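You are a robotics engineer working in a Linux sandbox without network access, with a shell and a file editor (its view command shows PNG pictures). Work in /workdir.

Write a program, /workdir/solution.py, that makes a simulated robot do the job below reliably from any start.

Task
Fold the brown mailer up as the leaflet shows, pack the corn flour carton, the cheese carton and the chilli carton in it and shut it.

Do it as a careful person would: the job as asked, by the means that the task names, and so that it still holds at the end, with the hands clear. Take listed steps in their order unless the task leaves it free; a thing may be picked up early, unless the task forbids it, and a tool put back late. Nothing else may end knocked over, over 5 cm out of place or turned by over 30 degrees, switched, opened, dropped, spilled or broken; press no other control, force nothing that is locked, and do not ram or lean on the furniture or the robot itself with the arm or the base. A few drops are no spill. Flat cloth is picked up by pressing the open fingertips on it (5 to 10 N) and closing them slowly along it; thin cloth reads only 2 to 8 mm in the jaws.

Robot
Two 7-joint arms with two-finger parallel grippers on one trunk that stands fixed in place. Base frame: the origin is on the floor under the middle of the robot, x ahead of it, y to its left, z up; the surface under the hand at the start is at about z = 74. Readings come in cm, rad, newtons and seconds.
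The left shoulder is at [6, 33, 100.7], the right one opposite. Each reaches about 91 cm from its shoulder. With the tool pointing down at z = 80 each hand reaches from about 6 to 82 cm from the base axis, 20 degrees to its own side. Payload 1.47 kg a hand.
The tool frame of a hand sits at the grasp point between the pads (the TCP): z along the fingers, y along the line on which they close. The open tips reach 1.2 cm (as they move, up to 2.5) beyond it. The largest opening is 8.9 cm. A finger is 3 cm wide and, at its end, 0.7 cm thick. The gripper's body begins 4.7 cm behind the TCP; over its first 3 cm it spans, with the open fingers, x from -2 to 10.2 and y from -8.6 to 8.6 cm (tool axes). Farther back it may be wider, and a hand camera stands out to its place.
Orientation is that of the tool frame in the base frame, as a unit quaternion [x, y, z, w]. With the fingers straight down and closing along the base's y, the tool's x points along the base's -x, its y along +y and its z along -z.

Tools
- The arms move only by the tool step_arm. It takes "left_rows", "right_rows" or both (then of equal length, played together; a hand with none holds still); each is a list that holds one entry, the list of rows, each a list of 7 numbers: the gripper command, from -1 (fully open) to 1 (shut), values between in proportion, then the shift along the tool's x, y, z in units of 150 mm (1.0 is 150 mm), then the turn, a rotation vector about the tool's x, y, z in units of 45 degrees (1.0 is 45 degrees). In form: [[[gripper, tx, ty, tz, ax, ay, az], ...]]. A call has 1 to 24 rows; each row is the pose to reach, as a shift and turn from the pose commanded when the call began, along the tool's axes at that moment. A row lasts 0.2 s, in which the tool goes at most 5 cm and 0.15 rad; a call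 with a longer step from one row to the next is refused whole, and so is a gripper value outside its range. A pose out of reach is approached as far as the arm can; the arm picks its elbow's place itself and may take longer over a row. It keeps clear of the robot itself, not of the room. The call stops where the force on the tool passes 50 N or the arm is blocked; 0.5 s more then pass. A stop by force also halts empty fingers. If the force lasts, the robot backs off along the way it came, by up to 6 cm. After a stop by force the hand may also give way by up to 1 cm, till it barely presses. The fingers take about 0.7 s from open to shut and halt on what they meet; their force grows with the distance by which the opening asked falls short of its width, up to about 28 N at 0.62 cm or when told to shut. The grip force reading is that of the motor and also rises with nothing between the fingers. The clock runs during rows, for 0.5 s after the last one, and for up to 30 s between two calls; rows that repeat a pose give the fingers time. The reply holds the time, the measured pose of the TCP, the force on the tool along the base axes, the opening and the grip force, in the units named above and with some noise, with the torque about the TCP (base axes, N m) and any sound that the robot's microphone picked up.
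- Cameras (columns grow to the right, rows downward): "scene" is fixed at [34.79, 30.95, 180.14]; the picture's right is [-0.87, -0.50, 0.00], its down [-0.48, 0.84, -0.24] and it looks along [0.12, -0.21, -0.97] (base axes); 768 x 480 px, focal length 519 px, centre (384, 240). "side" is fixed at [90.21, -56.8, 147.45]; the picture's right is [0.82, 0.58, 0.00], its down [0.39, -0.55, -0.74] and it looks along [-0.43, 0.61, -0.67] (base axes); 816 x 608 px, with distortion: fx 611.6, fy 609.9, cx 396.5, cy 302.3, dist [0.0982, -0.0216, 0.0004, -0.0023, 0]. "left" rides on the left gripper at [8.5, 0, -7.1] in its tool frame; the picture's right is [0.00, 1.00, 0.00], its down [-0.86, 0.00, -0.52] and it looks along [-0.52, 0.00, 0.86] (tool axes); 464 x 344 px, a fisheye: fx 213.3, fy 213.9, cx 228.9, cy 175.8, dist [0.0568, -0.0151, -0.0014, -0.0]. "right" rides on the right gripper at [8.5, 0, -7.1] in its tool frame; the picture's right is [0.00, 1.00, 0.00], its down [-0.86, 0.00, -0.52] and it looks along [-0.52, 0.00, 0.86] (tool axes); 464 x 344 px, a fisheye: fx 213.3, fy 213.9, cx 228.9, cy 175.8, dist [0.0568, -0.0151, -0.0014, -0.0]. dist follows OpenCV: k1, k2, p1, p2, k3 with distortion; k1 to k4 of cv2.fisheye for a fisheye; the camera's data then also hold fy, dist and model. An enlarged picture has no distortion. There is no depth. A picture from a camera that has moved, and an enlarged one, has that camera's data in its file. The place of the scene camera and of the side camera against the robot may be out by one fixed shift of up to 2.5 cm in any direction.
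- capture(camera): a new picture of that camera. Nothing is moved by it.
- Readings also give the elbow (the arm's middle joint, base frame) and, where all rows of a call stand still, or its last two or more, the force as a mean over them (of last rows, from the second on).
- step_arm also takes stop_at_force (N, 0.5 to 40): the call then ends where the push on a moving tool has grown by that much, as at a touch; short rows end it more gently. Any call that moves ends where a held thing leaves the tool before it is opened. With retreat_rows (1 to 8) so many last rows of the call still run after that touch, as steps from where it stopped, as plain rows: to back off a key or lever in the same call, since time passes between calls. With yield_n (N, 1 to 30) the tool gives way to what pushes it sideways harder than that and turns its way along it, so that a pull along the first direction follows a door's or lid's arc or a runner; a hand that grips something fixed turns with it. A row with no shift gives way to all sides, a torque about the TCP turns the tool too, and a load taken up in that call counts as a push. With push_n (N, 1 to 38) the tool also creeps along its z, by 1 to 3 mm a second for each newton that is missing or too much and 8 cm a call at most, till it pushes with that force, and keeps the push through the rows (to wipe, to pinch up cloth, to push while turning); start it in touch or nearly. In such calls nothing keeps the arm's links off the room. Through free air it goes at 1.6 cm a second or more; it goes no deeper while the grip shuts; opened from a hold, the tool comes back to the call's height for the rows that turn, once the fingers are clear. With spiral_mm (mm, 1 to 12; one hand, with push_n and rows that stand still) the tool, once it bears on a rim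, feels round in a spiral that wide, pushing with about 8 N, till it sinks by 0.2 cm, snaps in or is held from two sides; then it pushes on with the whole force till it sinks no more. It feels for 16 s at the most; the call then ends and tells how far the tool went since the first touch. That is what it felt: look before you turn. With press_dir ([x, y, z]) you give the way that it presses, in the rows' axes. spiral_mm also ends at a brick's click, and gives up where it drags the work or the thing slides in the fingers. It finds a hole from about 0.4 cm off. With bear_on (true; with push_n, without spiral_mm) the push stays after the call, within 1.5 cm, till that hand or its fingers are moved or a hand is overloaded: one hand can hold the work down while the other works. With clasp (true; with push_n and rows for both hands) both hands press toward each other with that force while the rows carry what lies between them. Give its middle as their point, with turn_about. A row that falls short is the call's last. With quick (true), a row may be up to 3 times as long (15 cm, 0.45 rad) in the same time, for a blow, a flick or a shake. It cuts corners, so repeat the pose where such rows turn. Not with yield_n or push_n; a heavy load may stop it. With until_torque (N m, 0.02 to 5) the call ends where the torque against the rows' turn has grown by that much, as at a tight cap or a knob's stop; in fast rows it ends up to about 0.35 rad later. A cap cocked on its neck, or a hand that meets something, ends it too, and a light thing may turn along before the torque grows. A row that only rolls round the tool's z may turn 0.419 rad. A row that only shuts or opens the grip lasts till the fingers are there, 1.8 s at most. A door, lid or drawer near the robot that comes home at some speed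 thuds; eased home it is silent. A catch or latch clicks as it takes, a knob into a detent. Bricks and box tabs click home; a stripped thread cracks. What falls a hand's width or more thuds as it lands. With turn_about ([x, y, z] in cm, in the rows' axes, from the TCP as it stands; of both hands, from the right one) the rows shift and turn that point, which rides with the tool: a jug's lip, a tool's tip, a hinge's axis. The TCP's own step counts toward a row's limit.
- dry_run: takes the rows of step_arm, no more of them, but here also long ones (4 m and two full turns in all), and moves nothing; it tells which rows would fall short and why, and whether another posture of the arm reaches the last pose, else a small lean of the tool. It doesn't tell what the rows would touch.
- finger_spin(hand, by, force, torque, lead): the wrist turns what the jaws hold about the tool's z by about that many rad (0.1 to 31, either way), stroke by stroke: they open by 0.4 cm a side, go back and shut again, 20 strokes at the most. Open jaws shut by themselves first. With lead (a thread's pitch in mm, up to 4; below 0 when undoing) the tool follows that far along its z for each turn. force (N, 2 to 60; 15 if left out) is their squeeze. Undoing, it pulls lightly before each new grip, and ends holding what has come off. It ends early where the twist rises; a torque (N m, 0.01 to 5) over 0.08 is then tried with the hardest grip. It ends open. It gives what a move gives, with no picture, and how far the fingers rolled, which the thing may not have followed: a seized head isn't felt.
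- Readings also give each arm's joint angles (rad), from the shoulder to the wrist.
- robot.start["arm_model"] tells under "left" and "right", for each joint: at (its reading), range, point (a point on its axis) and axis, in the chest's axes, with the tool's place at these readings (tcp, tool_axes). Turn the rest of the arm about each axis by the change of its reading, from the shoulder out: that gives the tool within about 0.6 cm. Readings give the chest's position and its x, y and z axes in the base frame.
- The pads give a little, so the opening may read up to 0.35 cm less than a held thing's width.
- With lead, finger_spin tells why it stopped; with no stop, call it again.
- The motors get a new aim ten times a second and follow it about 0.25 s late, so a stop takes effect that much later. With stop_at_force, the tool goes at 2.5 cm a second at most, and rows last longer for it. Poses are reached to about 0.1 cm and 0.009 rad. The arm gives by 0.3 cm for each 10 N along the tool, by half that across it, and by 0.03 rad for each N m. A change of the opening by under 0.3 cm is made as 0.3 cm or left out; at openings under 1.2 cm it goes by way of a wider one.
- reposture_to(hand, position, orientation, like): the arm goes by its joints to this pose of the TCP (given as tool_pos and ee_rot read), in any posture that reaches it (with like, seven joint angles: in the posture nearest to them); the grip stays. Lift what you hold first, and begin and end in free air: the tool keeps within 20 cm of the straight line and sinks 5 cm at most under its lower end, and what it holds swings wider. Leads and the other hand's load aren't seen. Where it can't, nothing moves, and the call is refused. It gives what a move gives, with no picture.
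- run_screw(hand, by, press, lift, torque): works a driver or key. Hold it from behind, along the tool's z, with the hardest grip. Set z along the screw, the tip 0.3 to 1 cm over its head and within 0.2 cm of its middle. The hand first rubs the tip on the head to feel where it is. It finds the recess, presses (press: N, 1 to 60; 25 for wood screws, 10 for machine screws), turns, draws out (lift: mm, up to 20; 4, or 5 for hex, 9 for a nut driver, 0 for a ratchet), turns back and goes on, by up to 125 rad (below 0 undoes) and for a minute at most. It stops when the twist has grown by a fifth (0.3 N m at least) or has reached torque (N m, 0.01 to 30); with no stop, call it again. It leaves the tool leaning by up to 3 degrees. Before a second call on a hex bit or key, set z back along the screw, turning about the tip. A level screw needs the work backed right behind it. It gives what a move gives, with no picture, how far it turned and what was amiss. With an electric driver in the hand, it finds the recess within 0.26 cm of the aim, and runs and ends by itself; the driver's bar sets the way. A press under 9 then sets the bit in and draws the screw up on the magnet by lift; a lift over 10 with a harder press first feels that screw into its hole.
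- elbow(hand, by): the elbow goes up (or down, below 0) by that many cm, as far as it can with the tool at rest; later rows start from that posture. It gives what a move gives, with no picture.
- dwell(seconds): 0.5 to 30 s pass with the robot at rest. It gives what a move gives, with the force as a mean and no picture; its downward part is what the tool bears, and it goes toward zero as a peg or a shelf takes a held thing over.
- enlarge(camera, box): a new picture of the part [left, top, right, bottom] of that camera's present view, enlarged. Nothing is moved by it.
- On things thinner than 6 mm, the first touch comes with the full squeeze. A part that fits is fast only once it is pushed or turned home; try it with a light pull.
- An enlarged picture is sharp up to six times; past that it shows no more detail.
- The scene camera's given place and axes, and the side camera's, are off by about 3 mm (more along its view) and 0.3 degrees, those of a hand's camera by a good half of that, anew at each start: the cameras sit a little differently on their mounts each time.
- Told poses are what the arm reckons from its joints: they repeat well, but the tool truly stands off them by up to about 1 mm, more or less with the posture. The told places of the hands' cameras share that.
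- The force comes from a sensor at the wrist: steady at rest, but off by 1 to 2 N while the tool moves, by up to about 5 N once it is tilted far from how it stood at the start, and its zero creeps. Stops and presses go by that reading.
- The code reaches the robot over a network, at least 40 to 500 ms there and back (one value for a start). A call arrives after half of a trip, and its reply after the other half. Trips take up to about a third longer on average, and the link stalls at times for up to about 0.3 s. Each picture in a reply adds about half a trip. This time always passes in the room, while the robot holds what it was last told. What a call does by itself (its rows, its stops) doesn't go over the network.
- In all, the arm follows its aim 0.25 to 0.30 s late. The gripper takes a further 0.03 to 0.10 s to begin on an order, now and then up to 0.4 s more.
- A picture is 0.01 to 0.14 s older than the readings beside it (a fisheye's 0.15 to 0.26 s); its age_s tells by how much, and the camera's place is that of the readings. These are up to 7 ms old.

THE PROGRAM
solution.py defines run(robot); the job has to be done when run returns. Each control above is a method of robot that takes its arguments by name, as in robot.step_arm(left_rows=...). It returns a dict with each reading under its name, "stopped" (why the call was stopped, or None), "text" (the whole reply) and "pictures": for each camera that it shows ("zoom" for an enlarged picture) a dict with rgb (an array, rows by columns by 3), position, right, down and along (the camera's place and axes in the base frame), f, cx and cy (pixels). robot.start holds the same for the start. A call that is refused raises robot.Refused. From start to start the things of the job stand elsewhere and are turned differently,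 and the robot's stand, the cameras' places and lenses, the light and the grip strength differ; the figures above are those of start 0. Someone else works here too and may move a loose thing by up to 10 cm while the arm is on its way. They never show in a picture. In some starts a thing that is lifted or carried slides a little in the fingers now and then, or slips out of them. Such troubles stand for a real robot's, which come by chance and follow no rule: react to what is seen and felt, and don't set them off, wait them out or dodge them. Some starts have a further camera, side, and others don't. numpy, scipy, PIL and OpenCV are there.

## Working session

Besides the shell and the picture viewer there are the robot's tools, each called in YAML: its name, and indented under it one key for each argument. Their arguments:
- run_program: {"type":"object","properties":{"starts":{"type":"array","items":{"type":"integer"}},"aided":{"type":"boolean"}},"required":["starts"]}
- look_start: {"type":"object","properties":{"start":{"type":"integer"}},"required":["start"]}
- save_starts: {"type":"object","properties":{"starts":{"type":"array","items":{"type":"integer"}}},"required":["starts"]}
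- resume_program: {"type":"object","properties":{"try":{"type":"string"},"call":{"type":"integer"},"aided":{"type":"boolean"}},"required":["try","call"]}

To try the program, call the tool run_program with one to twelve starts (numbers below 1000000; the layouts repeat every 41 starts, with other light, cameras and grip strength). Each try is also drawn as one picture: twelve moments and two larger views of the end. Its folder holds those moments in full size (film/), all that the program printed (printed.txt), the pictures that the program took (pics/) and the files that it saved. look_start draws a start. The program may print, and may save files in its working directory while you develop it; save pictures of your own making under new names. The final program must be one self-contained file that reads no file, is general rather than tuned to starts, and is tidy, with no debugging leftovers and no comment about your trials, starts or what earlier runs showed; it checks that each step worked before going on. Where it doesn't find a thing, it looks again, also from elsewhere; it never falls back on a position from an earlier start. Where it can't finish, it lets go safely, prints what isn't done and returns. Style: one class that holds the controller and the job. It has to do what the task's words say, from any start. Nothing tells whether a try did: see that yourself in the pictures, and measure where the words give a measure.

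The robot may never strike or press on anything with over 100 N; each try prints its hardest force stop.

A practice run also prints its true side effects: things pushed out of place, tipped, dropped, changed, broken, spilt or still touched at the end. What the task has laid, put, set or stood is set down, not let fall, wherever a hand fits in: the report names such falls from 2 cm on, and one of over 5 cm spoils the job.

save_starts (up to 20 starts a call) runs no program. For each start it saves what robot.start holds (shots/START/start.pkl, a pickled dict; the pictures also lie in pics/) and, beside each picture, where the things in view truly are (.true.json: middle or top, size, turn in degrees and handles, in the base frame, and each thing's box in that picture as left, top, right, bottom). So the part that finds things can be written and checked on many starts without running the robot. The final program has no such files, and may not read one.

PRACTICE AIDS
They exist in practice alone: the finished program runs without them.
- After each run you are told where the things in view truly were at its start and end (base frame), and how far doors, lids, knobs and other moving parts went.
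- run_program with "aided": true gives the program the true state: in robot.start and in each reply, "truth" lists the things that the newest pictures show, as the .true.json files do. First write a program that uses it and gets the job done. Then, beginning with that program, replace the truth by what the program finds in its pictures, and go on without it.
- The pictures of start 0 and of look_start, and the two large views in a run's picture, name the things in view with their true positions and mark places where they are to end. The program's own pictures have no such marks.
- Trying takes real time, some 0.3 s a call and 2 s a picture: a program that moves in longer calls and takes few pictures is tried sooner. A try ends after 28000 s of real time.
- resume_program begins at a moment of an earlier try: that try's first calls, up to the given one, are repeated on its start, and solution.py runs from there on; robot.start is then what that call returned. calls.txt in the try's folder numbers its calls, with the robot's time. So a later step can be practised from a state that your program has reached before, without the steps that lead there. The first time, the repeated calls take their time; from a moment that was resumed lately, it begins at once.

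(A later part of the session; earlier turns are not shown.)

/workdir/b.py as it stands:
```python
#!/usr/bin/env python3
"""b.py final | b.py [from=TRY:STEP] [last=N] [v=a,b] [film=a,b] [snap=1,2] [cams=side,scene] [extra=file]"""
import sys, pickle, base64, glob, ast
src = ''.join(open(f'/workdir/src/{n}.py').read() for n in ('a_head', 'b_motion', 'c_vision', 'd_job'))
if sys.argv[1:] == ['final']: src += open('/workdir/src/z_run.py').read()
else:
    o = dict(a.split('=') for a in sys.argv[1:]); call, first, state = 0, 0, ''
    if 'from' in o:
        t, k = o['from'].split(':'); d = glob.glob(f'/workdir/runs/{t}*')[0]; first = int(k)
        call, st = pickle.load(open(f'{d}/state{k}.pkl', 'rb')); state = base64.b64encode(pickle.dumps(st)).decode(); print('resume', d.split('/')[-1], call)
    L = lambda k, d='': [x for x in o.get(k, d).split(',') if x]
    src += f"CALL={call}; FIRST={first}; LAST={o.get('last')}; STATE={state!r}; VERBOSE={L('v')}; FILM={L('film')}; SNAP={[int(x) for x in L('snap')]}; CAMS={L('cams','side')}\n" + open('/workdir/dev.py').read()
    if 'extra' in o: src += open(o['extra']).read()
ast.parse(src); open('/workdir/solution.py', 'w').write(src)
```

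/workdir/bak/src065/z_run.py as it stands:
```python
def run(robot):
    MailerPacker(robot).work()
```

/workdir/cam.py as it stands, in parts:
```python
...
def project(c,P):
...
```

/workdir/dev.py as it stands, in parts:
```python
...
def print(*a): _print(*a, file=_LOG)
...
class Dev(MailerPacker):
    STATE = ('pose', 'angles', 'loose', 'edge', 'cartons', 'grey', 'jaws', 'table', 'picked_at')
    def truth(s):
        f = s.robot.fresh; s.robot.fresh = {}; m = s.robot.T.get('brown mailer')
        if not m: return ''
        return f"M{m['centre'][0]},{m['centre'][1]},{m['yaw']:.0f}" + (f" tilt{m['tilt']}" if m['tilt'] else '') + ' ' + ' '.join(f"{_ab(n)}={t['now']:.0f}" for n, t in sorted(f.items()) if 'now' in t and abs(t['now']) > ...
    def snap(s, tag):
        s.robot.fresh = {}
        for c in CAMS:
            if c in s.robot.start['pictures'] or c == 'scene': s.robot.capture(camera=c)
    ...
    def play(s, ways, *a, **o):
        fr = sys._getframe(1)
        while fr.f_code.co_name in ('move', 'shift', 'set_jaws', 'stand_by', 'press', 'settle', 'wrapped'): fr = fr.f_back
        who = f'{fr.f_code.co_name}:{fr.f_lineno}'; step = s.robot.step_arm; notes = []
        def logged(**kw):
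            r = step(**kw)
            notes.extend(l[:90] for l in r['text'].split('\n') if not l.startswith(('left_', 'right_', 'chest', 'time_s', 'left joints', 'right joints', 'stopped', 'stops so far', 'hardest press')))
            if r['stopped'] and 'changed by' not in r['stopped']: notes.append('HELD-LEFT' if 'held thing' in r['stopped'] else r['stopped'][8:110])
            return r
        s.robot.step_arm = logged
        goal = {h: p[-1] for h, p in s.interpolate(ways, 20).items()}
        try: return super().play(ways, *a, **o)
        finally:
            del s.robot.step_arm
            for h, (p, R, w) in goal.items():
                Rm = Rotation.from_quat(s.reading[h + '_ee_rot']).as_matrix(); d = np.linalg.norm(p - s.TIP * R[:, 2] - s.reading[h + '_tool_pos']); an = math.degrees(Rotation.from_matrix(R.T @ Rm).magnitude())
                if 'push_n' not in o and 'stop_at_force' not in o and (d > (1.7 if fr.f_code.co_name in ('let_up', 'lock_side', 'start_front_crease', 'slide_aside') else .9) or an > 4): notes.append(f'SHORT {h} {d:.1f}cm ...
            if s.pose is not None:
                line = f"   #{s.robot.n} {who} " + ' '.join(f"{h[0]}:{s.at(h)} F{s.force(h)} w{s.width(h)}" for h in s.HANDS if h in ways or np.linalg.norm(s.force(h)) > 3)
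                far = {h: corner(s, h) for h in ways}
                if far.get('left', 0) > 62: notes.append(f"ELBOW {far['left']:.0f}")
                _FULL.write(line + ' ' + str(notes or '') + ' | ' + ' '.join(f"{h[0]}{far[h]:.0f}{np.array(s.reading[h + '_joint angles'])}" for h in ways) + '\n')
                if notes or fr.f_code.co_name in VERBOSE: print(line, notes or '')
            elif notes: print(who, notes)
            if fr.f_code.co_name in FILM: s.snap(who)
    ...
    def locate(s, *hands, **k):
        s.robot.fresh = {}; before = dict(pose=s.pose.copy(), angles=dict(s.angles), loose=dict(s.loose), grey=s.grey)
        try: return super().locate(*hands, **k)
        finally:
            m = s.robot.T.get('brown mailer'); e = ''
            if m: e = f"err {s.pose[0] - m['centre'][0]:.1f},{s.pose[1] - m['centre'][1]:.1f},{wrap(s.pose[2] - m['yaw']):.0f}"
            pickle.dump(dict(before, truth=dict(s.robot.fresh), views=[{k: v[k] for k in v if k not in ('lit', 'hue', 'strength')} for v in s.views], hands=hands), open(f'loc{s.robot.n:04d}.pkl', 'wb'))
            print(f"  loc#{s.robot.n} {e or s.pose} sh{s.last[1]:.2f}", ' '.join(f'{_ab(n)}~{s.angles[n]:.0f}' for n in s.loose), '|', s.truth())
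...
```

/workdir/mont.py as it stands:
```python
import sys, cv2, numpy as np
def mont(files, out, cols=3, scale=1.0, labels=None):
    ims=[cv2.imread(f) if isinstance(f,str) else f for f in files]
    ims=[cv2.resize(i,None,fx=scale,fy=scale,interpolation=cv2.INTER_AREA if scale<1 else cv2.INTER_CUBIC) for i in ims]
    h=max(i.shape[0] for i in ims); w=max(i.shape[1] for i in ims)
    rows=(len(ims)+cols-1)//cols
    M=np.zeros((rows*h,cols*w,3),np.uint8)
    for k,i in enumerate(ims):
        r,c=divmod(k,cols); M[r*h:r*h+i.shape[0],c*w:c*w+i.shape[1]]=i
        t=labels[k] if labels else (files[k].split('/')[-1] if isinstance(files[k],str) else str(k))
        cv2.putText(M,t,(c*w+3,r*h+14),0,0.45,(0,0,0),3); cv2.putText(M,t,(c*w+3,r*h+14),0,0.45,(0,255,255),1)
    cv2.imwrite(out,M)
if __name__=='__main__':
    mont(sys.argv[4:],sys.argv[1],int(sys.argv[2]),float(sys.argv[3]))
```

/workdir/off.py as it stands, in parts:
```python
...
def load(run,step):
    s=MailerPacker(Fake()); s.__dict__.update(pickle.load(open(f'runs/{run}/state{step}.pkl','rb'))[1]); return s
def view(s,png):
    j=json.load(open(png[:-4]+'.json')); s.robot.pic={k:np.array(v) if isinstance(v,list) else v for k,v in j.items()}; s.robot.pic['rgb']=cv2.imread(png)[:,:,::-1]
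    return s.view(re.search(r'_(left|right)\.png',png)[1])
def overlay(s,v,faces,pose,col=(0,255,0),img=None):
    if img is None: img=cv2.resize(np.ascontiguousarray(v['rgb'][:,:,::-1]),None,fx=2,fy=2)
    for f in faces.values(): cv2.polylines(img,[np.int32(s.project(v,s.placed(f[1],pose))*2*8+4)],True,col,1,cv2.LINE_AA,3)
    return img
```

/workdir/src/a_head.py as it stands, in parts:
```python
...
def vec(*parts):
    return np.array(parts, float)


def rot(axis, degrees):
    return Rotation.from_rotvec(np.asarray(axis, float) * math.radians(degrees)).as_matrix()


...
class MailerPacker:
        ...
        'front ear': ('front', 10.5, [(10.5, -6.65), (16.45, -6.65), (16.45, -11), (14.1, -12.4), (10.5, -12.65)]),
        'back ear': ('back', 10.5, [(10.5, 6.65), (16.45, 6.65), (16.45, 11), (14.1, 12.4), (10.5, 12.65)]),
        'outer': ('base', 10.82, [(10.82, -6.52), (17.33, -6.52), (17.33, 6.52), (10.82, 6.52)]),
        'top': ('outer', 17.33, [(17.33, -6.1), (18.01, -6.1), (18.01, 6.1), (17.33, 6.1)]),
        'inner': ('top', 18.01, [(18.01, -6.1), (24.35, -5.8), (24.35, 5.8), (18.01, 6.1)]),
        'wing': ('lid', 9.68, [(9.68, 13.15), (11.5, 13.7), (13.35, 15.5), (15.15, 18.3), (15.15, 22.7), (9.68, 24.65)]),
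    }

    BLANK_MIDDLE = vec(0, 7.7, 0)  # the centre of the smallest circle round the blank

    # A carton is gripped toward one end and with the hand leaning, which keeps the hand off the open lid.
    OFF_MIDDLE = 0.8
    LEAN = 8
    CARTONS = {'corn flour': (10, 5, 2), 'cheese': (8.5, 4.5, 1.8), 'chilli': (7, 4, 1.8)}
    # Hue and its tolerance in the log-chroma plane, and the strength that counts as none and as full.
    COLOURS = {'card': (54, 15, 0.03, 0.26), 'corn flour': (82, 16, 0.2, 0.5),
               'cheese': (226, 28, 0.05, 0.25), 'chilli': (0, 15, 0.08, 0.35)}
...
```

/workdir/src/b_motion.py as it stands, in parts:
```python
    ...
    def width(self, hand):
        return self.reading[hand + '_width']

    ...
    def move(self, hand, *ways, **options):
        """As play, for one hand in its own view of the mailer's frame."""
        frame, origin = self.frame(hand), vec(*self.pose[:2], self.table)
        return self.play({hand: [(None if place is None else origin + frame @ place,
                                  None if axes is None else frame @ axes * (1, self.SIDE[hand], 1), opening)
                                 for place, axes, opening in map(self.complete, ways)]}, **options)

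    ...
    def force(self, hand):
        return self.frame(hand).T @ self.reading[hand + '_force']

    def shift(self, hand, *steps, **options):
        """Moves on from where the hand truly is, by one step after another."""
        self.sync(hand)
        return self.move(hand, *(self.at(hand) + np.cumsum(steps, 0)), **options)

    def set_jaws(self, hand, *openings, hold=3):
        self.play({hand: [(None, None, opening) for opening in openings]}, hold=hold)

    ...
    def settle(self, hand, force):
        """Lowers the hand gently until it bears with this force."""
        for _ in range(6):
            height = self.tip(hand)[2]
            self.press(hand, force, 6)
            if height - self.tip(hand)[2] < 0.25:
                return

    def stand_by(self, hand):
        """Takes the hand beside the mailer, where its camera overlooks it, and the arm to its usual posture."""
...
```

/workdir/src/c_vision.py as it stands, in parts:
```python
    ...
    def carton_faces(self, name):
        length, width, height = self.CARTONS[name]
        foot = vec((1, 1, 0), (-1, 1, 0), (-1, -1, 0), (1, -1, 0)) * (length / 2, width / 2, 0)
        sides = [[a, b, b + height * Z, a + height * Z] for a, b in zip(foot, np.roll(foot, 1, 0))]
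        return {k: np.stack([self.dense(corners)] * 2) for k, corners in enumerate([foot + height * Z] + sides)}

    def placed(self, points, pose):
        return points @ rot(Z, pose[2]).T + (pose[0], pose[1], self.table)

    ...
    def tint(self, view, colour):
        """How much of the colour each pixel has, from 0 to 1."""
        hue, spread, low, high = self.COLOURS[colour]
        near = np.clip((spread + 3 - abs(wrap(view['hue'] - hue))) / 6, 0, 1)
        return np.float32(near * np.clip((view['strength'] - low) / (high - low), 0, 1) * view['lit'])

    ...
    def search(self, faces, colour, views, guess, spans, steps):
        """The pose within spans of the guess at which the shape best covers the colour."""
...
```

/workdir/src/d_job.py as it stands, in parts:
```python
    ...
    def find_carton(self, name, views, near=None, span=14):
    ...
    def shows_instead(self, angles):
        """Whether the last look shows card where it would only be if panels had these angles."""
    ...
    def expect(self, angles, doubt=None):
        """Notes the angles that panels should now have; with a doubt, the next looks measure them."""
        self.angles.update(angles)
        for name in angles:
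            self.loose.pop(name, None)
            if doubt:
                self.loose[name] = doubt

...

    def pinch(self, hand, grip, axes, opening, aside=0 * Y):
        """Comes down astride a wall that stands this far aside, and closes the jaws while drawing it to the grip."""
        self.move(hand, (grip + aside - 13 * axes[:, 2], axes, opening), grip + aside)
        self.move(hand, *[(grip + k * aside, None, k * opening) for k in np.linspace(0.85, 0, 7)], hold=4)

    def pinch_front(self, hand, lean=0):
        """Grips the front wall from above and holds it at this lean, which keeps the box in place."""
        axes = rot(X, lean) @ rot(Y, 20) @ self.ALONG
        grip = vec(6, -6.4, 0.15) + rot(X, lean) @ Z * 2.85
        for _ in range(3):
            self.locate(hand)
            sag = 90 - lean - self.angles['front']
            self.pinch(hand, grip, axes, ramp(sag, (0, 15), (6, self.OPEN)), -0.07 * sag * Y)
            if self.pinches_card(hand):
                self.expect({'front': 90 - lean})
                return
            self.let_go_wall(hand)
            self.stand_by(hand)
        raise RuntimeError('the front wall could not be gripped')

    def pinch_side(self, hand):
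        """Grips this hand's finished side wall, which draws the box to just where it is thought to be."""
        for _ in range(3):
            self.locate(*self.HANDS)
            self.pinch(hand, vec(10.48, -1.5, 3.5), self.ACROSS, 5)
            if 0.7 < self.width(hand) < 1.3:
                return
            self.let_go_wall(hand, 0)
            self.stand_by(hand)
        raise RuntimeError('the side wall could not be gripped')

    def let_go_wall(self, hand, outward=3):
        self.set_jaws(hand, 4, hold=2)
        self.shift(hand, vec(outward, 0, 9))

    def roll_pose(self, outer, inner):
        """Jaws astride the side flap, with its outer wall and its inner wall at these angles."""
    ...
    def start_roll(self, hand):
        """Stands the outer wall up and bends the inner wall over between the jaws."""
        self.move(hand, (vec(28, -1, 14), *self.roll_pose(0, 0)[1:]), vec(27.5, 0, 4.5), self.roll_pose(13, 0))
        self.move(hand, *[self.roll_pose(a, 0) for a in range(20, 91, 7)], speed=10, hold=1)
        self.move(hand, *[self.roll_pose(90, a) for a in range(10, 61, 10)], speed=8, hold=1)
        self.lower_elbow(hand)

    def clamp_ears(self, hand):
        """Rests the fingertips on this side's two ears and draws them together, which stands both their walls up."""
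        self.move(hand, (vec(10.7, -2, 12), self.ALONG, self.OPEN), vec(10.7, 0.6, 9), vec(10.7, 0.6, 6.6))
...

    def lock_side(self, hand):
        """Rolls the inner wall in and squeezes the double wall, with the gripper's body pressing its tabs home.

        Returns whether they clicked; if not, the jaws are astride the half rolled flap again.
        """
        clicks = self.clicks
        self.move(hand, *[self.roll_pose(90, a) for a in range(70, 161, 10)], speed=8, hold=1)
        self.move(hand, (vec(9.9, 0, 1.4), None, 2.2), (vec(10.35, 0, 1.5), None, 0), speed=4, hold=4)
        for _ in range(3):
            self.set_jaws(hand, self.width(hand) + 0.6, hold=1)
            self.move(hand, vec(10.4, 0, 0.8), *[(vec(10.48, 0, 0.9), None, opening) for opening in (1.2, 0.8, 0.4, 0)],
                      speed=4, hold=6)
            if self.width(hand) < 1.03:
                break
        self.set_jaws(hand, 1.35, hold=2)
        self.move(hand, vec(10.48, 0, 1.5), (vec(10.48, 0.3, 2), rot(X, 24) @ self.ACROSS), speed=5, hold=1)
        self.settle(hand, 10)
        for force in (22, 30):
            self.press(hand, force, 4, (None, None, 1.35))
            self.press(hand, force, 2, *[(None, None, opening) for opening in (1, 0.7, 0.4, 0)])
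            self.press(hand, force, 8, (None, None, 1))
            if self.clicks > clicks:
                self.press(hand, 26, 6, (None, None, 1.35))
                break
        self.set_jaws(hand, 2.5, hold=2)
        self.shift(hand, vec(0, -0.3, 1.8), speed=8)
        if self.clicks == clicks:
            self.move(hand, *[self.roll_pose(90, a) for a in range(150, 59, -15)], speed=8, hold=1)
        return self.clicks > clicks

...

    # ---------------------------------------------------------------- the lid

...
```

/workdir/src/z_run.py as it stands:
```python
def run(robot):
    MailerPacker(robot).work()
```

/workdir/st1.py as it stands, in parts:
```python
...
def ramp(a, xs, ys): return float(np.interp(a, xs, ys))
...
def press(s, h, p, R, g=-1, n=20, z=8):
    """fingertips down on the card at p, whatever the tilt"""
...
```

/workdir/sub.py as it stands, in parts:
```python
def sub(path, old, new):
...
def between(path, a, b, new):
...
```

```bash
cd /workdir && cp -r src bak/src066 && python3 - <<'E'
from sub import *
between(D, "    def lock_side(self, hand):", "    # ---------------------------------------------------------------- the lid", '''    def roll_in(self, hand):
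        """Rolls the inner wall in and squeezes the double wall, lower and lower."""
        self.move(hand, *[self.roll_pose(90, a) for a in range(70, 161, 10)], speed=8, hold=1)
        self.move(hand, (vec(9.9, 0, 1.4), None, 2.2), (vec(10.35, 0, 1.5), None, 0), speed=4, hold=9)
        for _ in range(3):
            self.set_jaws(hand, self.width(hand) + 0.6, hold=1)
            self.move(hand, vec(10.4, 0, 0.8), (vec(10.48, 0, 0.9), None, 0), speed=4, hold=9)

    def seat_tabs(self, hand):
        """Presses the double wall down with the gripper's body, squeezing and easing it. The jaws end astride it."""
        self.set_jaws(hand, 1.35, hold=2)
        self.move(hand, vec(10.48, 0, 1.5), (vec(10.48, 0.3, 2), rot(X, 24) @ self.ACROSS), speed=5, hold=1)
        self.settle(hand, 10)
        self.press(hand, 22, 4)
        self.press(hand, 22, 2, *[(None, None, opening) for opening in (1, 0.7, 0.4, 0)])
        self.press(hand, 22, 8, (None, None, 1))
        self.press(hand, 26, 6, (None, None, 1.35))
        self.set_jaws(hand, 2.5, hold=2)
        self.shift(hand, vec(0, -0.3, 1.8), speed=8)
        self.move(hand, (vec(10.4, 0, 2.3), self.ACROSS), speed=5)

    def grip_side(self, hand):
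        """Grips the double wall at its foot, which draws the box to just where it is thought to be."""
        self.move(hand, vec(10.4, 0, 1.5), *[(None, None, opening) for opening in (1.6, 1.2, 0.8, 0)], speed=5, hold=5)
        if self.width(hand) < 0.7:
            raise RuntimeError(f'the {hand} side wall could not be gripped')
        self.move(hand, vec(10.97 - self.width(hand) / 2, 0, 1.5))

    def spread_sides(self, hand):
        """Pulls the gripped double walls apart, which drags their inner walls' tabs on to the slots."""
        for x in np.arange(11.8, 15, 0.3):
            self.move(hand, vec(x, 0, 1.3), speed=4, hold=3)
            if self.force(hand)[0] < -30:
                break
        self.move(hand, vec(10.48, 0, 1.5), speed=4, hold=1)

    def first_side(self, hand):
        holder = self.OTHER[hand]
        self.clicks = 0
        self.start_roll(hand)
        self.let_go_wall(holder)
        self.clamp_ears(holder)
        self.roll_in(hand)
        self.seat_tabs(hand)
        self.grip_side(hand)
        self.shift(holder, 9 * Z, speed=8)
        self.stand_by(holder)
        self.expect({f'{hand} {panel}': 90 for panel in self.SIDE_WALL})
        self.expect({'front': 90, 'back': 89})

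    def second_side(self, hand):
        holder = self.OTHER[hand]
        self.expect({f'{hand} outer': 35}, 10)
        self.locate(hand)
        self.grip_side(holder)
        self.start_roll(hand)
        self.roll_in(hand)
        self.expect({f'{hand} {panel}': 90 for panel in self.SIDE_WALL})
        self.lock_sides(hand)
        for either in self.HANDS:
            self.set_jaws(either, 2.5, hold=2)
            self.move(either, vec(10.5, -0.5, 4), vec(10.5, -2, 10), speed=12)
            self.stand_by(either)
        self.locate(*self.HANDS)

    def lock_sides(self, hand):
        """Works on both side walls until all their tabs have clicked home."""
        holder = self.OTHER[hand]
        for _ in range(4):
            self.spread_sides(hand)
            for either in (hand, holder):
                self.seat_tabs(either)
                if self.clicks >= self.TABS:
                    return
                self.grip_side(either)
        raise RuntimeError('the side walls did not lock')

''')
between(D, "    def pinch(self, hand", "    def pinch_front", "")
between(D, "    def pinch_side(self, hand):", "    def let_go_wall", "")
sub(D, """            self.pinch(hand, grip, axes, ramp(sag, (0, 15), (6, self.OPEN)), -0.07 * sag * Y)
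""", """            opening, aside = ramp(sag, (0, 15), (6, self.OPEN)), -0.07 * sag * Y
            self.move(hand, (grip + aside - 13 * axes[:, 2], axes, opening), grip + aside)
            self.move(hand, *[(grip + k * aside, None, k * opening) for k in np.linspace(0.85, 0, 7)], hold=4)
""")
sub(D, """    def let_go_wall(self, hand, outward=3):
        self.set_jaws(hand, 4, hold=2)
        self.shift(hand, vec(outward, 0, 9))
""", """    def let_go_wall(self, hand):
        self.set_jaws(hand, 4, hold=2)
        self.shift(hand, vec(3, 0, 9))
""")
sub(A, """    BLANK_MIDDLE =""", """    SIDE_WALL = ('outer', 'top', 'inner', 'front ear', 'back ear')
    TABS = 4
    BLANK_MIDDLE =""")
E
cat sub.py; sed -i "s/'let_up', 'lock_side', /'let_up', 'seat_tabs', 'spread_sides', 'roll_in', /; s/STATE = ('pose',/STATE = ('clicks', 'pose',/" dev.py
cat > lk.py <<'E'
#!/usr/bin/env python3
"""lk.py RUN: side wall forces, compact"""
import sys,glob,re
for d in sorted(glob.glob(f'runs/{sys.argv[1]}*')):
    o=[]; last=None
    for l in open(d+'/full.txt'):
        n=re.search(r' (roll_in|seat_tabs|grip_side|spread_sides):', l)
        if not n: continue
        h=re.search(r'\| ([lr])\d',l)[1]
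        m=re.search(h+r':\[\s*(\S+)\s+(\S+)\s+(\S+)\s*\] F\[\s*(\S+)\s+(\S+)\s+(\S+)\s*\] w(\S+)',l)
        if (h,n[1])!=last: o.append(f' {h.upper()}-{n[1][:4]}:'); last=(h,n[1])
        f={'spread_sides':f'{-float(m[4]):.0f}N/','roll_in':f'{float(m[6]):.0f}N/' if float(m[6])>6 else ''}.get(n[1],'')
        if float(m[7])<2.4 or '*' in l or n[1]=='spread_sides': o.append(f+f"{float(m[7]):.2f}"+('*'*l.count('click'))+('STOP' if 'limit' in l else ''))
    print(d[5:],*o)
E
./b.py from=066_start16:9 last=11 snap=9,10 cams=scene
```

```text
def sub(path, old, new):
    s=open(path).read(); assert s.count(old)==1, (path, old, s.count(old)); open(path,'w').write(s.replace(old,new))
def between(path, a, b, new):
    s=open(path).read(); i=s.index(a); j=s.index(b,i); open(path,'w').write(s[:i]+new+s[j:])
A,B,C,D=('/workdir/src/'+n+'.py' for n in ('a_head','b_motion','c_vision','d_job'))
resume 066_start16 177
```

```bash
cd /workdir; ls runs | tail -4; grep -n "def roll_in\|def seat_tabs\|def grip_side\|def spread_sides\|def lock_sides\|def pinch\|def leave_side\|def lock_side\|TABS\|SIDE_WALL" src/*.py; grep -o "^CALL=[0-9]*; FIRST=[0-9]*; LAST=[A-Za-z0-9]*" solution.py; python3 -c "import ast;ast.parse(open('solution.py').read());print('ok')"
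```

```text
066_start16
066_start17
066_start9
067_start16
src/a_head.py:65:    SIDE_WALL = ('outer', 'top', 'inner', 'front ear', 'back ear')
src/a_head.py:66:    TABS = 4
src/d_job.py:324:    def pinches_card(self, hand):
src/d_job.py:451:    def pinch_front(self, hand, lean=0):
src/d_job.py:532:    def roll_in(self, hand):
src/d_job.py:540:    def seat_tabs(self, hand):
src/d_job.py:553:    def grip_side(self, hand):
src/d_job.py:560:    def spread_sides(self, hand):
src/d_job.py:579:        self.expect({f'{hand} {panel}': 90 for panel in self.SIDE_WALL})
src/d_job.py:589:        self.expect({f'{hand} {panel}': 90 for panel in self.SIDE_WALL})
src/d_job.py:597:    def lock_sides(self, hand):
src/d_job.py:604:                if self.clicks >= self.TABS:
CALL=177; FIRST=9; LAST=11
ok
```

resume_program:
  try: "066_start16"
  call: 177
  aided: true

```text
start 16: the program ran to its end; ended at 668 s after 119 calls; force stops 0; side effects: none; picture: runs/068_start16/film.png
truly, at the start (base frame, cm): brown mailer middle [43.4, 6.3, 74.1], turned -76.0 degrees; corn flour carton middle [42.2, 40.0, 75.0], turned 149.0 degrees; brown mailer inside top [43.8, 6.4, 74.3], turned -76.0 degrees; cheese carton middle [46.7, -33.1, 74.9], turned 70.0 degrees; chilli carton middle [58.7, -27.4, 74.9], turned -131.0 degrees; brown mailer right inner wall middle [48.4, -14.3, 74.1], turned to 0.0 degrees (shut 90.0, open 0.0); brown mailer right wall top middle [47.6, -10.9, 74.1], turned to 0.0 degrees (shut 90.0, open 0.0); brown mailer right front ear middle [37.3, -9.0, 74.1], turned to -0.0 degrees (shut 90.0, open 0.0); brown mailer right outer wall middle [46.7, -7.4, 74.1], turned to 0.0 degrees (shut 90.0, open 0.0); brown mailer front wall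 middle [34.0, 4.0, 74.1], turned to 0.0 degrees (shut 90.0, open 0.0); brown mailer left front ear middle [30.9, 17.0, 74.1], turned to -0.0 degrees (shut 90.0, open 0.0); brown mailer left outer wall middle [40.0, 20.0, 74.1], turned to 0.0 degrees (shut 90.0, open 0.0); brown mailer right back ear middle [55.8, -4.4, 74.1], turned to 0.0 degrees (shut 90.0, open 0.0); brown mailer left wall top middle [39.1, 23.5, 74.1], turned to 0.0 degrees (shut 90.0, open 0.0); brown mailer left inner wall middle [38.3, 26.9, 74.1], turned to 0.0 degrees (shut 90.0, open 0.0); brown mailer left back ear middle [49.4, 21.5, 74.1], turned to 0.0 degrees (shut 90.0, open 0.0)
truly, at the end (base frame, cm): brown mailer middle [45.2, -2.8, 74.1], turned -86.0 degrees; corn flour carton middle [42.2, 40.0, 75.0], turned 149.0 degrees; brown mailer inside top [45.6, -2.7, 74.3], turned -86.0 degrees; cheese carton middle [46.8, -39.0, 74.9], turned 160.0 degrees; chilli carton middle [60.8, -39.0, 74.9], turned -20.0 degrees; brown mailer left lid wing middle [51.0, 9.8, 87.0], turned to -0.7 degrees (shut 90.0, open 0.0); brown mailer right lid wing middle [52.5, -14.5, 87.0], turned to 1.2 degrees (shut 90.0, open 0.0); brown mailer left wall top middle [44.5, 7.7, 80.7], turned to 90.3 degrees (shut 90.0, open 0.0); brown mailer right wall top middle [45.8, -13.3, 80.7], turned to 87.9 degrees (shut 90.0, open 0.0); brown mailer left outer wall middle [44.5, 8.1, 77.4], turned to 89.6 degrees (shut 90.0, open 0.0); brown mailer left front ear middle [40.9, 7.5, 77.3], turned to 89.6 degrees (shut 90.0, open 0.0); brown mailer left inner wall middle [44.5, 7.3, 77.4], turned to 89.1 degrees (shut 90.0, open 0.0); brown mailer left back ear middle [48.0, 8.0, 77.3], turned to 89.6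 degrees (shut 90.0, open 0.0); brown mailer right outer wall middle [45.9, -13.6, 77.4], turned to 89.6 degrees (shut 90.0, open 0.0); brown mailer tuck flap middle [52.0, -2.3, 96.0], turned to -0.0 degrees (shut 90.0, open 0.0); brown mailer right front ear middle [42.3, -13.5, 77.3], turned to 89.6 degrees (shut 90.0, open 0.0)
truly, parts that move: brown mailer right inner wall turns from 90 (shut) to 0 (open) degrees: 0 at the start, -0.1 to 110 on the way, 91.4 at the end; brown mailer right wall top turns from 90 (shut) to 0 (open) degrees: 0 at the start, 0 to 94.6 on the way, 87.9 at the end; brown mailer right front ear turns from 90 (shut) to 0 (open) degrees: -0 at the start, -7.7 to 163 on the way, 89.6 at the end; brown mailer right outer wall turns from 90 (shut) to 0 (open) degrees: 0 at the start, 0 to 96 on the way, 89.6 at the end; brown mailer front wall turns from 90 (shut) to 0 (open) degrees: 0 at the start, 0 to 137.9 on the way, 89.2 at the end; brown mailer left front ear turns from 90 (shut) to 0 (open) degrees: -0 at the start, -7.7 to 172 on the way, 89.6 at the end; brown mailer left outer wall turns from 90 (shut) to 0 (open) degrees: 0 at the start, 0 to 91 on the way, 89.6 at the end; brown mailer right back ear turns from 90 (shut) to 0 (open) degrees: 0 at the start, -4.5 to 156.5 on the way, 89.6 at the end
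```

```bash
cd /workdir; cut -c1-220 runs/068*/log.txt; ./lk.py 068
```

```text
9 rolling the right side wall #177 t=0 real=0
   #187 clamp_ears:965 l:[10.6  0.2  5.9] F[-0.4 -0.8  6.6] w4.23 ['HELD-LEFT']
  [end #211] M46.0,-3.3,-87 BW=86 FW=86 RBE=90 RFE=90 RIW=110 ROW=90 RWT=70
10 rolling the left side wall #211 t=497 real=157
  loc#212 err -0.1,-0.2,0 sh0.91 L~-7 LO~36 | M46.0,-3.3,-87 BW=86 FW=86 RBE=90 RFE=90 RIW=110 ROW=90 RWT=70
   #220 roll_in:970 l:[9.5 0.  1.5] F[-0.9  0.6  1.5] w2.81 ['HELD-LEFT']
   #251 seat_tabs:980 r:[10.4  0.3  1.4] F[ 0.7 -3.   9.2] w1.31 ['heard: click, click']
   #270 spread_sides:999 l:[13.9  0.   1.3] F[-11.6  -1.2   2.8] w0.97 r:[10.5 -0.   1.5] F[-11.9   1.3  -0.5] w1.03 ['HELD-LEFT']
   #279 seat_tabs:981 l:[11.3  0.6  1.4] F[17.8 -3.2 20.8] w1.73 r:[10.5 -0.   1.5] F[13.2  1.5 -0.1] w0.97 ['heard: click, click']
   #290 second_side:1028 r:[ 8.2 -0.3  1.9] F[-0.6 -0.4 -0.3] w2.44 ['SHORT right 2.3cm 1deg j[ 2.4 -0.8 -1.9  2.2 -1.   0.9 -2. ]']
  loc#295 err 0.0,-0.1,-1 sh0.94 L~-1 | M45.2,-2.8,-86 LBE=90 LFE=90 LIW=89 LOW=90 LWT=90 RFE=90 ROW=90 RWT=88
  [end #296] M45.2,-2.8,-86 LBE=90 LFE=90 LIW=89 LOW=90 LWT=90 RFE=90 ROW=90 RWT=88
DONE #296 t=666 real=479
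068_start16  R-roll: 1.91 7N/1.56 2.16 6N/1.47 2.07 1.47  R-seat: 1.47 1.45 1.45 1.45 1.45 1.13 1.15 1.20  R-grip: 0.92 0.92 0.92 0.92  L-roll: 1.40 2.05 7N/1.40 2.00 1.36 1.96 1.29  L-spre: 16N/1.29 19N/1.29 22N/1.29 24N/1.31 26N/1.31 29N/1.36 31N/1.36 4N/1.31  L-seat: 1.45 1.45 1.40 1.40 1.36 1.08 1.08 1.36  L-grip: 0.97 0.97  R-seat: 1.31 1.31 1.31** 1.31 1.31 0.97 1.03 1.31  R-grip: 0.97 0.97  L-spre: 10N/0.92 12N/0.97 15N/0.97 17N/0.97 20N/0.97 23N/0.97 25N/0.97 12N/0.97 14N/0.97 17N/0.97 19N/0.97 -18N/0.97  L-seat: 1.68 1.63 1.68 1.68 1.73** 0.99 1.47 1.63
```

```bash
cd /workdir && cp -r src bak/src068 && python3 - <<'E'
from sub import *
between(D, "    def roll_in(self, hand):", "    # ---------------------------------------------------------------- the lid", '''    def squeeze_side(self, hand):
        """Squeezes the foot of the double wall shut, which also draws the box to just where it is thought to be."""
        height = 1.5
        for attempt in range(4):
            if attempt:
                height = ramp(self.width(hand), (1.5, 2), (0.9, 1.5))
                self.set_jaws(hand, self.width(hand) + 0.6, hold=1)
            self.move(hand, (vec(10.4, 0, height), self.ACROSS), (vec(10.48, 0, height), None, 0), speed=4, hold=10)
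            if self.width(hand) < 1.02:
                break
        if self.width(hand) < 0.7:
            raise RuntimeError(f'the {hand} side wall could not be gripped')

    def seat_tabs(self, hand):
        """Presses the double wall down with the gripper's body, squeezing and easing it. The jaws end astride it."""
        self.set_jaws(hand, 1.35, hold=2)
        self.move(hand, vec(10.48, 0, 1.5), (vec(10.48, 0.3, 2), rot(X, 24) @ self.ACROSS), speed=5, hold=1)
        self.settle(hand, 10)
        self.press(hand, 22, 4)
        self.press(hand, 22, 2, *[(None, None, opening) for opening in (1, 0.7, 0.4, 0)])
        self.press(hand, 22, 8, (None, None, 1))
        self.press(hand, 26, 6, (None, None, 1.35))
        self.set_jaws(hand, 2.5, hold=2)
        self.shift(hand, vec(0, -0.3, 1.8), speed=8)
        self.move(hand, (vec(10.4, 0, 2.3), self.ACROSS), speed=5)

    def lock_side(self, hand):
        """Rolls the inner wall in, then squeezes and presses the double wall until its tabs click home."""
        clicks = self.clicks
        self.move(hand, *[self.roll_pose(90, a) for a in range(70, 161, 10)], speed=8, hold=1)
        self.move(hand, (vec(9.9, 0, 1.4), None, 2.2), (vec(10.2, 0, 1.5), None, 1.5), speed=4, hold=2)
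        for _ in range(5):
            self.squeeze_side(hand)
            self.seat_tabs(hand)
            if self.clicks > clicks:
                self.expect({f'{hand} {panel}': 90 for panel in ('outer', 'top', 'inner', 'front ear', 'back ear')})
                self.expect({'front': 90, 'back': 89})
                return
        raise RuntimeError(f'the {hand} side wall did not lock')

    def first_side(self, hand):
        holder = self.OTHER[hand]
        self.start_roll(hand)
        self.let_go_wall(holder)
        self.clamp_ears(holder)
        self.lock_side(hand)
        self.shift(holder, 9 * Z, speed=8)
        self.stand_by(holder)

    def second_side(self, hand):
        """The other hand is still astride the first side wall, and holds the box by it."""
        holder = self.OTHER[hand]
        self.expect({f'{hand} outer': 35}, 10)
        self.locate(hand)
        self.squeeze_side(holder)
        self.start_roll(hand)
        self.lock_side(hand)
        self.set_jaws(holder, 2.5, hold=2)
        for either in self.HANDS:
            self.move(either, vec(10.5, -0.5, 4), vec(10.5, -2, 10), speed=12)
            self.stand_by(either)
        self.locate(*self.HANDS)
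        for either in self.HANDS:
            if self.shows_instead({f'{either} outer': 52, f'{either} top': 50, f'{either} inner': 60}):
                raise RuntimeError(f'the {either} side wall came undone')

''')
sub(A, """    SIDE_WALL = ('outer', 'top', 'inner', 'front ear', 'back ear')
    TABS = 4
""", "")
E
sed -i "s/(roll_in|seat_tabs|grip_side|spread_sides)/(lock_side|seat_tabs|squeeze_side)/; s/'roll_in':f/'squeeze_side':f/" lk.py
./b.py from=066_start16:9 last=11 snap=9,10 cams=scene
```

```text
resume 066_start16 177
```

resume_program:
  try: "066_start16"
  call: 177
  aided: true

```text
start 16: the program ran to its end; ended at 576 s after 60 calls; force stops 0; side effects: none; picture: runs/069_start16/film.png
truly, at the start (base frame, cm): brown mailer middle [43.4, 6.3, 74.1], turned -76.0 degrees; corn flour carton middle [42.2, 40.0, 75.0], turned 149.0 degrees; brown mailer inside top [43.8, 6.4, 74.3], turned -76.0 degrees; cheese carton middle [46.7, -33.1, 74.9], turned 70.0 degrees; chilli carton middle [58.7, -27.4, 74.9], turned -131.0 degrees; brown mailer right inner wall middle [48.4, -14.3, 74.1], turned to 0.0 degrees (shut 90.0, open 0.0); brown mailer right wall top middle [47.6, -10.9, 74.1], turned to 0.0 degrees (shut 90.0, open 0.0); brown mailer right front ear middle [37.3, -9.0, 74.1], turned to -0.0 degrees (shut 90.0, open 0.0); brown mailer right outer wall middle [46.7, -7.4, 74.1], turned to 0.0 degrees (shut 90.0, open 0.0); brown mailer front wall middle [34.0, 4.0, 74.1], turned to 0.0 degrees (shut 90.0, open 0.0); brown mailer left front ear middle [30.9, 17.0, 74.1], turned to -0.0 degrees (shut 90.0, open 0.0); brown mailer left outer wall middle [40.0, 20.0, 74.1], turned to 0.0 degrees (shut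 90.0, open 0.0); brown mailer right back ear middle [55.8, -4.4, 74.1], turned to 0.0 degrees (shut 90.0, open 0.0); brown mailer left wall top middle [39.1, 23.5, 74.1], turned to 0.0 degrees (shut 90.0, open 0.0); brown mailer left inner wall middle [38.3, 26.9, 74.1], turned to 0.0 degrees (shut 90.0, open 0.0); brown mailer left back ear middle [49.4, 21.5, 74.1], turned to 0.0 degrees (shut 90.0, open 0.0)
truly, at the end (base frame, cm): brown mailer middle [46.1, -3.5, 74.1], turned -87.0 degrees; corn flour carton middle [42.2, 40.0, 75.0], turned 149.0 degrees; brown mailer inside top [46.5, -3.5, 74.3], turned -87.0 degrees; cheese carton middle [46.8, -39.0, 74.9], turned 160.0 degrees; chilli carton middle [60.8, -39.0, 74.9], turned -20.0 degrees; brown mailer right lid wing middle [53.4, -15.3, 87.0], turned to 1.2 degrees (shut 90.0, open 0.0); brown mailer left lid wing middle [52.2, 8.9, 87.0], turned to -0.8 degrees (shut 90.0, open 0.0); brown mailer left wall top middle [45.6, 7.0, 80.6], turned to 91.7 degrees (shut 90.0, open 0.0); brown mailer right wall top middle [46.7, -14.0, 80.7], turned to 90.2 degrees (shut 90.0, open 0.0); brown mailer left outer wall middle [45.5, 7.3, 77.4], turned to 89.6 degrees (shut 90.0, open 0.0); brown mailer right outer wall middle [46.7, -14.4, 77.4], turned to 89.6 degrees (shut 90.0, open 0.0); brown mailer left front ear middle [42.1, 6.8, 77.2], turned to 89.6 degrees (shut 90.0, open 0.0); brown mailer right front ear middle [43.2, -14.2, 77.2], turned to 89.6 degrees (shut 90.0, open 0.0); brown mailer left inner wall middle [45.6, 6.6, 77.4], turned to 87.7 degrees (shut 90.0, open 0.0); brown mailer right inner wall middle [46.7, -13.7, 77.4], turned to 89.2 degrees (shut 90.0, open 0.0); brown mailer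 left back ear middle [49.1, 7.2, 77.3], turned to 89.6 degrees (shut 90.0, open 0.0)
truly, parts that move: brown mailer right inner wall turns from 90 (shut) to 0 (open) degrees: 0 at the start, 0 to 109.9 on the way, 89.2 at the end; brown mailer right wall top turns from 90 (shut) to 0 (open) degrees: 0 at the start, 0 to 98.6 on the way, 90.2 at the end; brown mailer right front ear turns from 90 (shut) to 0 (open) degrees: -0 at the start, -0 to 112.7 on the way, 89.6 at the end; brown mailer right outer wall turns from 90 (shut) to 0 (open) degrees: 0 at the start, 0 to 95.9 on the way, 89.6 at the end; brown mailer front wall turns from 90 (shut) to 0 (open) degrees: 0 at the start, 0 to 90.9 on the way, 90.7 at the end; brown mailer left front ear turns from 90 (shut) to 0 (open) degrees: -0 at the start, -0 to 90.6 on the way, 89.6 at the end; brown mailer left outer wall turns from 90 (shut) to 0 (open) degrees: 0 at the start, 0 to 90.4 on the way, 89.6 at the end; brown mailer right back ear turns from 90 (shut) to 0 (open) degrees: 0 at the start, 0 to 106.7 on the way, 89.6 at the end
```

```bash
cd /workdir && cut -c1-220 runs/069*/log.txt; ./lk.py 069
```

```text
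9 rolling the right side wall #177 t=0 real=0
   #194 seat_tabs:983 l:[10.7  0.   5. ] F[ 0.4 -0.1  6.6] w4.53 r:[10.3  0.3  1.4] F[ 3.6 -3.6 12. ] w1.45 ['heard: click, click']
  [end #205] M46.2,-3.3,-87 BW=88 FW=91 RBE=90 RFE=90 RIW=88 ROW=90 RWT=91
10 rolling the left side wall #205 t=510 real=164
  loc#206 err -0.1,-0.3,0 sh0.96 L~-4 LO~32 | M46.2,-3.3,-87 BW=88 FW=91 RBE=90 RFE=90 RIW=88 ROW=90 RWT=91
   #218 seat_tabs:982 l:[10.5  0.3  2. ] F[-2.7  0.7 -0.8] w1.4 r:[10.5 -0.   1.5] F[-3.2 -0.4 -0.2] w0.97 ['heard: click, click']
  loc#236 err 0.1,-0.2,-0 sh0.98 L~-1 | M46.1,-3.5,-87 LBE=90 LFE=90 LIW=88 LOW=90 LWT=92 RFE=90 RIW=89 ROW=90 RWT=90
     instead LO n=745 m=0.00 False
     instead RO n=768 m=0.00 False
  [end #237] M46.1,-3.5,-87 LBE=90 LFE=90 LIW=88 LOW=90 LWT=92 RFE=90 RIW=89 ROW=90 RWT=90
DONE #237 t=574 real=276
069_start16  R-lock:  R-sque: 2.28 8N/0.97  R-seat: 1.36 1.40 1.45** 1.45 1.47 0.99 1.20 1.20  R-sque: 0.97  L-lock:  L-sque: 7N/0.92  L-seat: 1.36 1.40** 1.36 1.36 1.36 0.97 0.97 1.36
```

```bash
cd /workdir && python3 - <<'E'
from sub import *
sub(D, '''        """Presses the double wall down with the gripper's body, squeezing and easing it. The jaws end astride it."""''',
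 '''        """Presses the double wall down with the gripper's body. The jaws end astride it."""''')
sub(D, """        self.press(hand, 22, 4)
        self.press(hand, 22, 2, *[(None, None, opening) for opening in (1, 0.7, 0.4, 0)])
        self.press(hand, 22, 8, (None, None, 1))
        self.press(hand, 26, 6, (None, None, 1.35))
""", """        self.press(hand, 25, 12)
""")
E
cat off.py; ls runs/066_start17/pics | head -20; sed -n 1,22p runs/066_start17/calls.txt | tr '\n' ';'
```

```text
import pickle,json,glob,time,sys,re,os
exec(open('src/a_head.py').read()+"    def sync(s,h): pass\n"+open('src/c_vision.py').read())
from mont import mont
np.set_printoptions(precision=2,suppress=True)
class Fake:
    def __init__(s): s.start={'left_width':0,'right_width':0}
    def capture(s,camera): return {'pictures':{camera:s.pic}}
def load(run,step):
    s=MailerPacker(Fake()); s.__dict__.update(pickle.load(open(f'runs/{run}/state{step}.pkl','rb'))[1]); return s
def view(s,png):
    j=json.load(open(png[:-4]+'.json')); s.robot.pic={k:np.array(v) if isinstance(v,list) else v for k,v in j.items()}; s.robot.pic['rgb']=cv2.imread(png)[:,:,::-1]
    return s.view(re.search(r'_(left|right)\.png',png)[1])
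def overlay(s,v,faces,pose,col=(0,255,0),img=None):
    if img is None: img=cv2.resize(np.ascontiguousarray(v['rgb'][:,:,::-1]),None,fx=2,fy=2)
    for f in faces.values(): cv2.polylines(img,[np.int32(s.project(v,s.placed(f[1],pose))*2*8+4)],True,col,1,cv2.LINE_AA,3)
    return img
000_left.json
000_left.png
000_right.json
000_right.png
000_scene.json
000_scene.png
000_side.json
000_side.png
002_left.json
002_left.png
003_right.json
003_right.png
006_right.json
006_right.png
017_right.json
017_right.png
020_right.json
020_right.png
032_right.json
032_right.png
1 1.7 s step_arm;2 1.9 s capture;3 2.1 s capture;4 6.6 s step_arm;5 6.8 s capture;6 9.2 s step_arm;7 10.9 s step_arm;8 12.7 s step_arm;9 14.6 s step_arm;10 17.0 s step_arm;11 18.3 s step_arm;12 20.0 s step_arm;13 21.9 s step_arm;14 22.1 s capture;15 24.8 s step_arm;16 24.9 s capture;17 27.4 s step_arm;18 29.1 s step_arm;19 30.4 s step_arm;20 32.5 s step_arm;21 35.6 s step_arm;22 37.1 s step_arm;
```

```bash
cd /workdir && cat > o2.py <<'E'
exec(open('off.py').read())
run='066_start17'; s=load(run,2); ims=[]
for png,near,true in (('006_right',(46.5,-28.8),(46.9,-28.7,103)),('017_right',(47,-39),(49,-39.6,160))):
    v=view(s,f'runs/{run}/pics/{png}.png'); print(s.find_carton('cheese',[v],vec(*near,0)), s.cartons['cheese'], s.grey)
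    f=s.carton_faces('cheese'); im=overlay(s,v,f,s.cartons['cheese']); im=overlay(s,v,{0:f[0]},vec(*true),(0,0,255),im)
    c=(s.project(v,s.placed(vec(0,0,1)[None],vec(*true)))[0]*2).astype(int); y0,x0=max(c[1]-130,0),max(c[0]-130,0)
    raw=cv2.resize(np.ascontiguousarray(v['rgb'][:,:,::-1]),None,fx=2,fy=2); t=cv2.cvtColor(cv2.resize(np.uint8(255*s.tint(v,'cheese')),None,fx=2,fy=2),cv2.COLOR_GRAY2BGR)
    ims.append(np.hstack([cv2.resize(a[y0:y0+260,x0:x0+260],(330,330)) for a in (raw,im,t)]))
    q=(c//2); print(v['hue'][q[1]-18:q[1]+19:6,q[0]-18:q[0]+19:6].round(),v['strength'][q[1]-18:q[1]+19:6,q[0]-18:q[0]+19:6])
cv2.imwrite('v/c17.png',np.vstack(ims))
E
python3 o2.py
```

```text
Traceback (most recent call last):
  File "/workdir/o2.py", line 4, in <module>
    v=view(s,f'runs/{run}/pics/{png}.png'); print(s.find_carton('cheese',[v],vec(*near,0)), s.cartons['cheese'], s.grey)
                                                  ^^^^^^^^^^^^^
AttributeError: 'MailerPacker' object has no attribute 'find_carton'
```

View /workdir/v/c17.png

```text
The path /workdir/v/c17.png does not exist. Please provide a valid path.
```

```bash
cd /workdir && sed -i "2s|.*|exec(open('src/a_head.py').read()+\"    def sync(s,h): pass\\\\n\"+open('src/c_vision.py').read()+open('src/d_job.py').read())|" off.py && sed -n 2p off.py && python3 o2.py
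```

```text
exec(open('src/a_head.py').read()+"    def sync(s,h): pass\n"+open('src/c_vision.py').read()+open('src/d_job.py').read())
True [ 46.77 -28.64 -77.64] {'left': array([-0.03,  0.04], dtype=float32), 'right': array([-0.04,  0.06], dtype=float32)}
[] []
False [ 46.77 -28.64 -77.64] {'left': array([-0.03,  0.04], dtype=float32), 'right': array([-0.04,  0.06], dtype=float32)}
[[  30. -149.    1.   36.   -6.  -29.   -5.]
 [  60.   48.   14.    9.    7.  -46.  -19.]
 [ 112.    8.   90.   17.  -27.  -34.  -30.]
 [  14.   16.   -7.  -53.  -22.  -27.  -36.]
 [ -35.   -9.  -24.   -8.    3.  -39.  -30.]
 [   8.   25.  -39.  -27.   -2.  -26.  -26.]
 [  13.  -36.  -17.  -46.  -15.  -24.  -18.]] [[0.02 0.01 0.02 0.02 0.01 0.01 0.03]
 [0.01 0.01 0.01 0.02 0.01 0.03 0.03]
 [0.02 0.02 0.01 0.02 0.02 0.02 0.02]
 [0.01 0.02 0.02 0.03 0.02 0.02 0.03]
 [0.01 0.02 0.03 0.02 0.01 0.03 0.01]
 [0.   0.01 0.02 0.02 0.02 0.03 0.03]
 [0.02 0.03 0.03 0.02 0.02 0.02 0.02]]
```

View /workdir/v/c17.png

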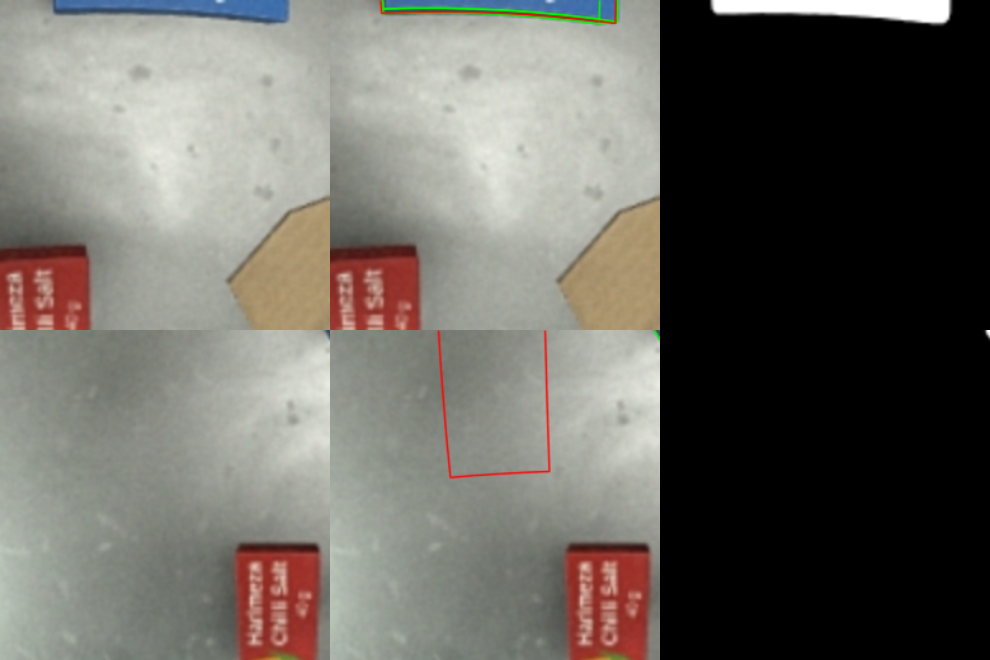

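```bash
cd /workdir && ls runs/066_start17/pics/*.png | sed 's/.*\///' | tr '\n' ' ' | cut -c1-900; echo; grep -n capture runs/066_start17/calls.txt | head -12 | tr '\n' ';'; python3 - <<'E'
import json,glob
for f in sorted(glob.glob('/workdir/runs/066_start17/pics/*right.json'))[:8]:
    j=json.load(open(f)); print(f[-14:], j['position'])
E
```

```text
000_left.png 000_right.png 000_scene.png 000_side.png 002_left.png 003_right.png 006_right.png 017_right.png 020_right.png 032_right.png 033_left.png 034_right.png 042_left.png 043_right.png 050_left.png 051_right.png 057_right.png 088_left.png 098_left.png 107_right.png 121_right.png 132_right.png 139_right.png 146_right.png 147_right.png 153_left.png 160_left.png 167_left.png 181_left.png 185_left.png 189_right.png 198_right.png 234_right.png 238_left.png 239_right.png 270_left.png 276_left.png 282_right.png 295_left.png 303_left.png 309_right.png 315_left.png 328_right.png 336_right.png 345_right.png 351_right.png 357_left.png 370_right.png 375_left.png 378_right.png 395_right.png 398_left.png 406_left.png 407_right.png 418_left.png 419_right.png 420_scene.png 421_side.png 

2:2 1.9 s capture;3:3 2.1 s capture;5:5 6.8 s capture;14:14 22.1 s capture;16:16 24.9 s capture;25:25 40.9 s capture;26:26 41.2 s capture;27:27 41.5 s capture;33:33 54.2 s capture;34:34 54.5 s capture;39:39 64.9 s capture;40:40 65.2 s capture;000_right.json [31.94, -22.58, 111.78]
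003_right.json [26.54, -21.98, 110.57]
006_right.json [52.09, -32.38, 96.98]
017_right.json [51.64, -35.34, 100.99]
020_right.json [43.72, -18.72, 97.01]
032_right.json [37.61, -35.36, 101.05]
034_right.json [37.62, -35.36, 101.05]
043_right.json [36.52, -24.89, 105.62]
```

```bash
cd /workdir && sed -i "s/'006_right'/'020_right'/; s/'017_right'/'032_right'/; s/; print(v\['hue'\].*$//; s/130/190/g; s/260/380/g" o2.py && python3 o2.py
```

```text
True [ 46.47 -27.11 -76.95] {'left': array([-0.03,  0.04], dtype=float32), 'right': array([-0.04,  0.06], dtype=float32)}
True [ 49.04 -39.64 -21.11] {'left': array([-0.03,  0.04], dtype=float32), 'right': array([-0.04,  0.06], dtype=float32)}
```

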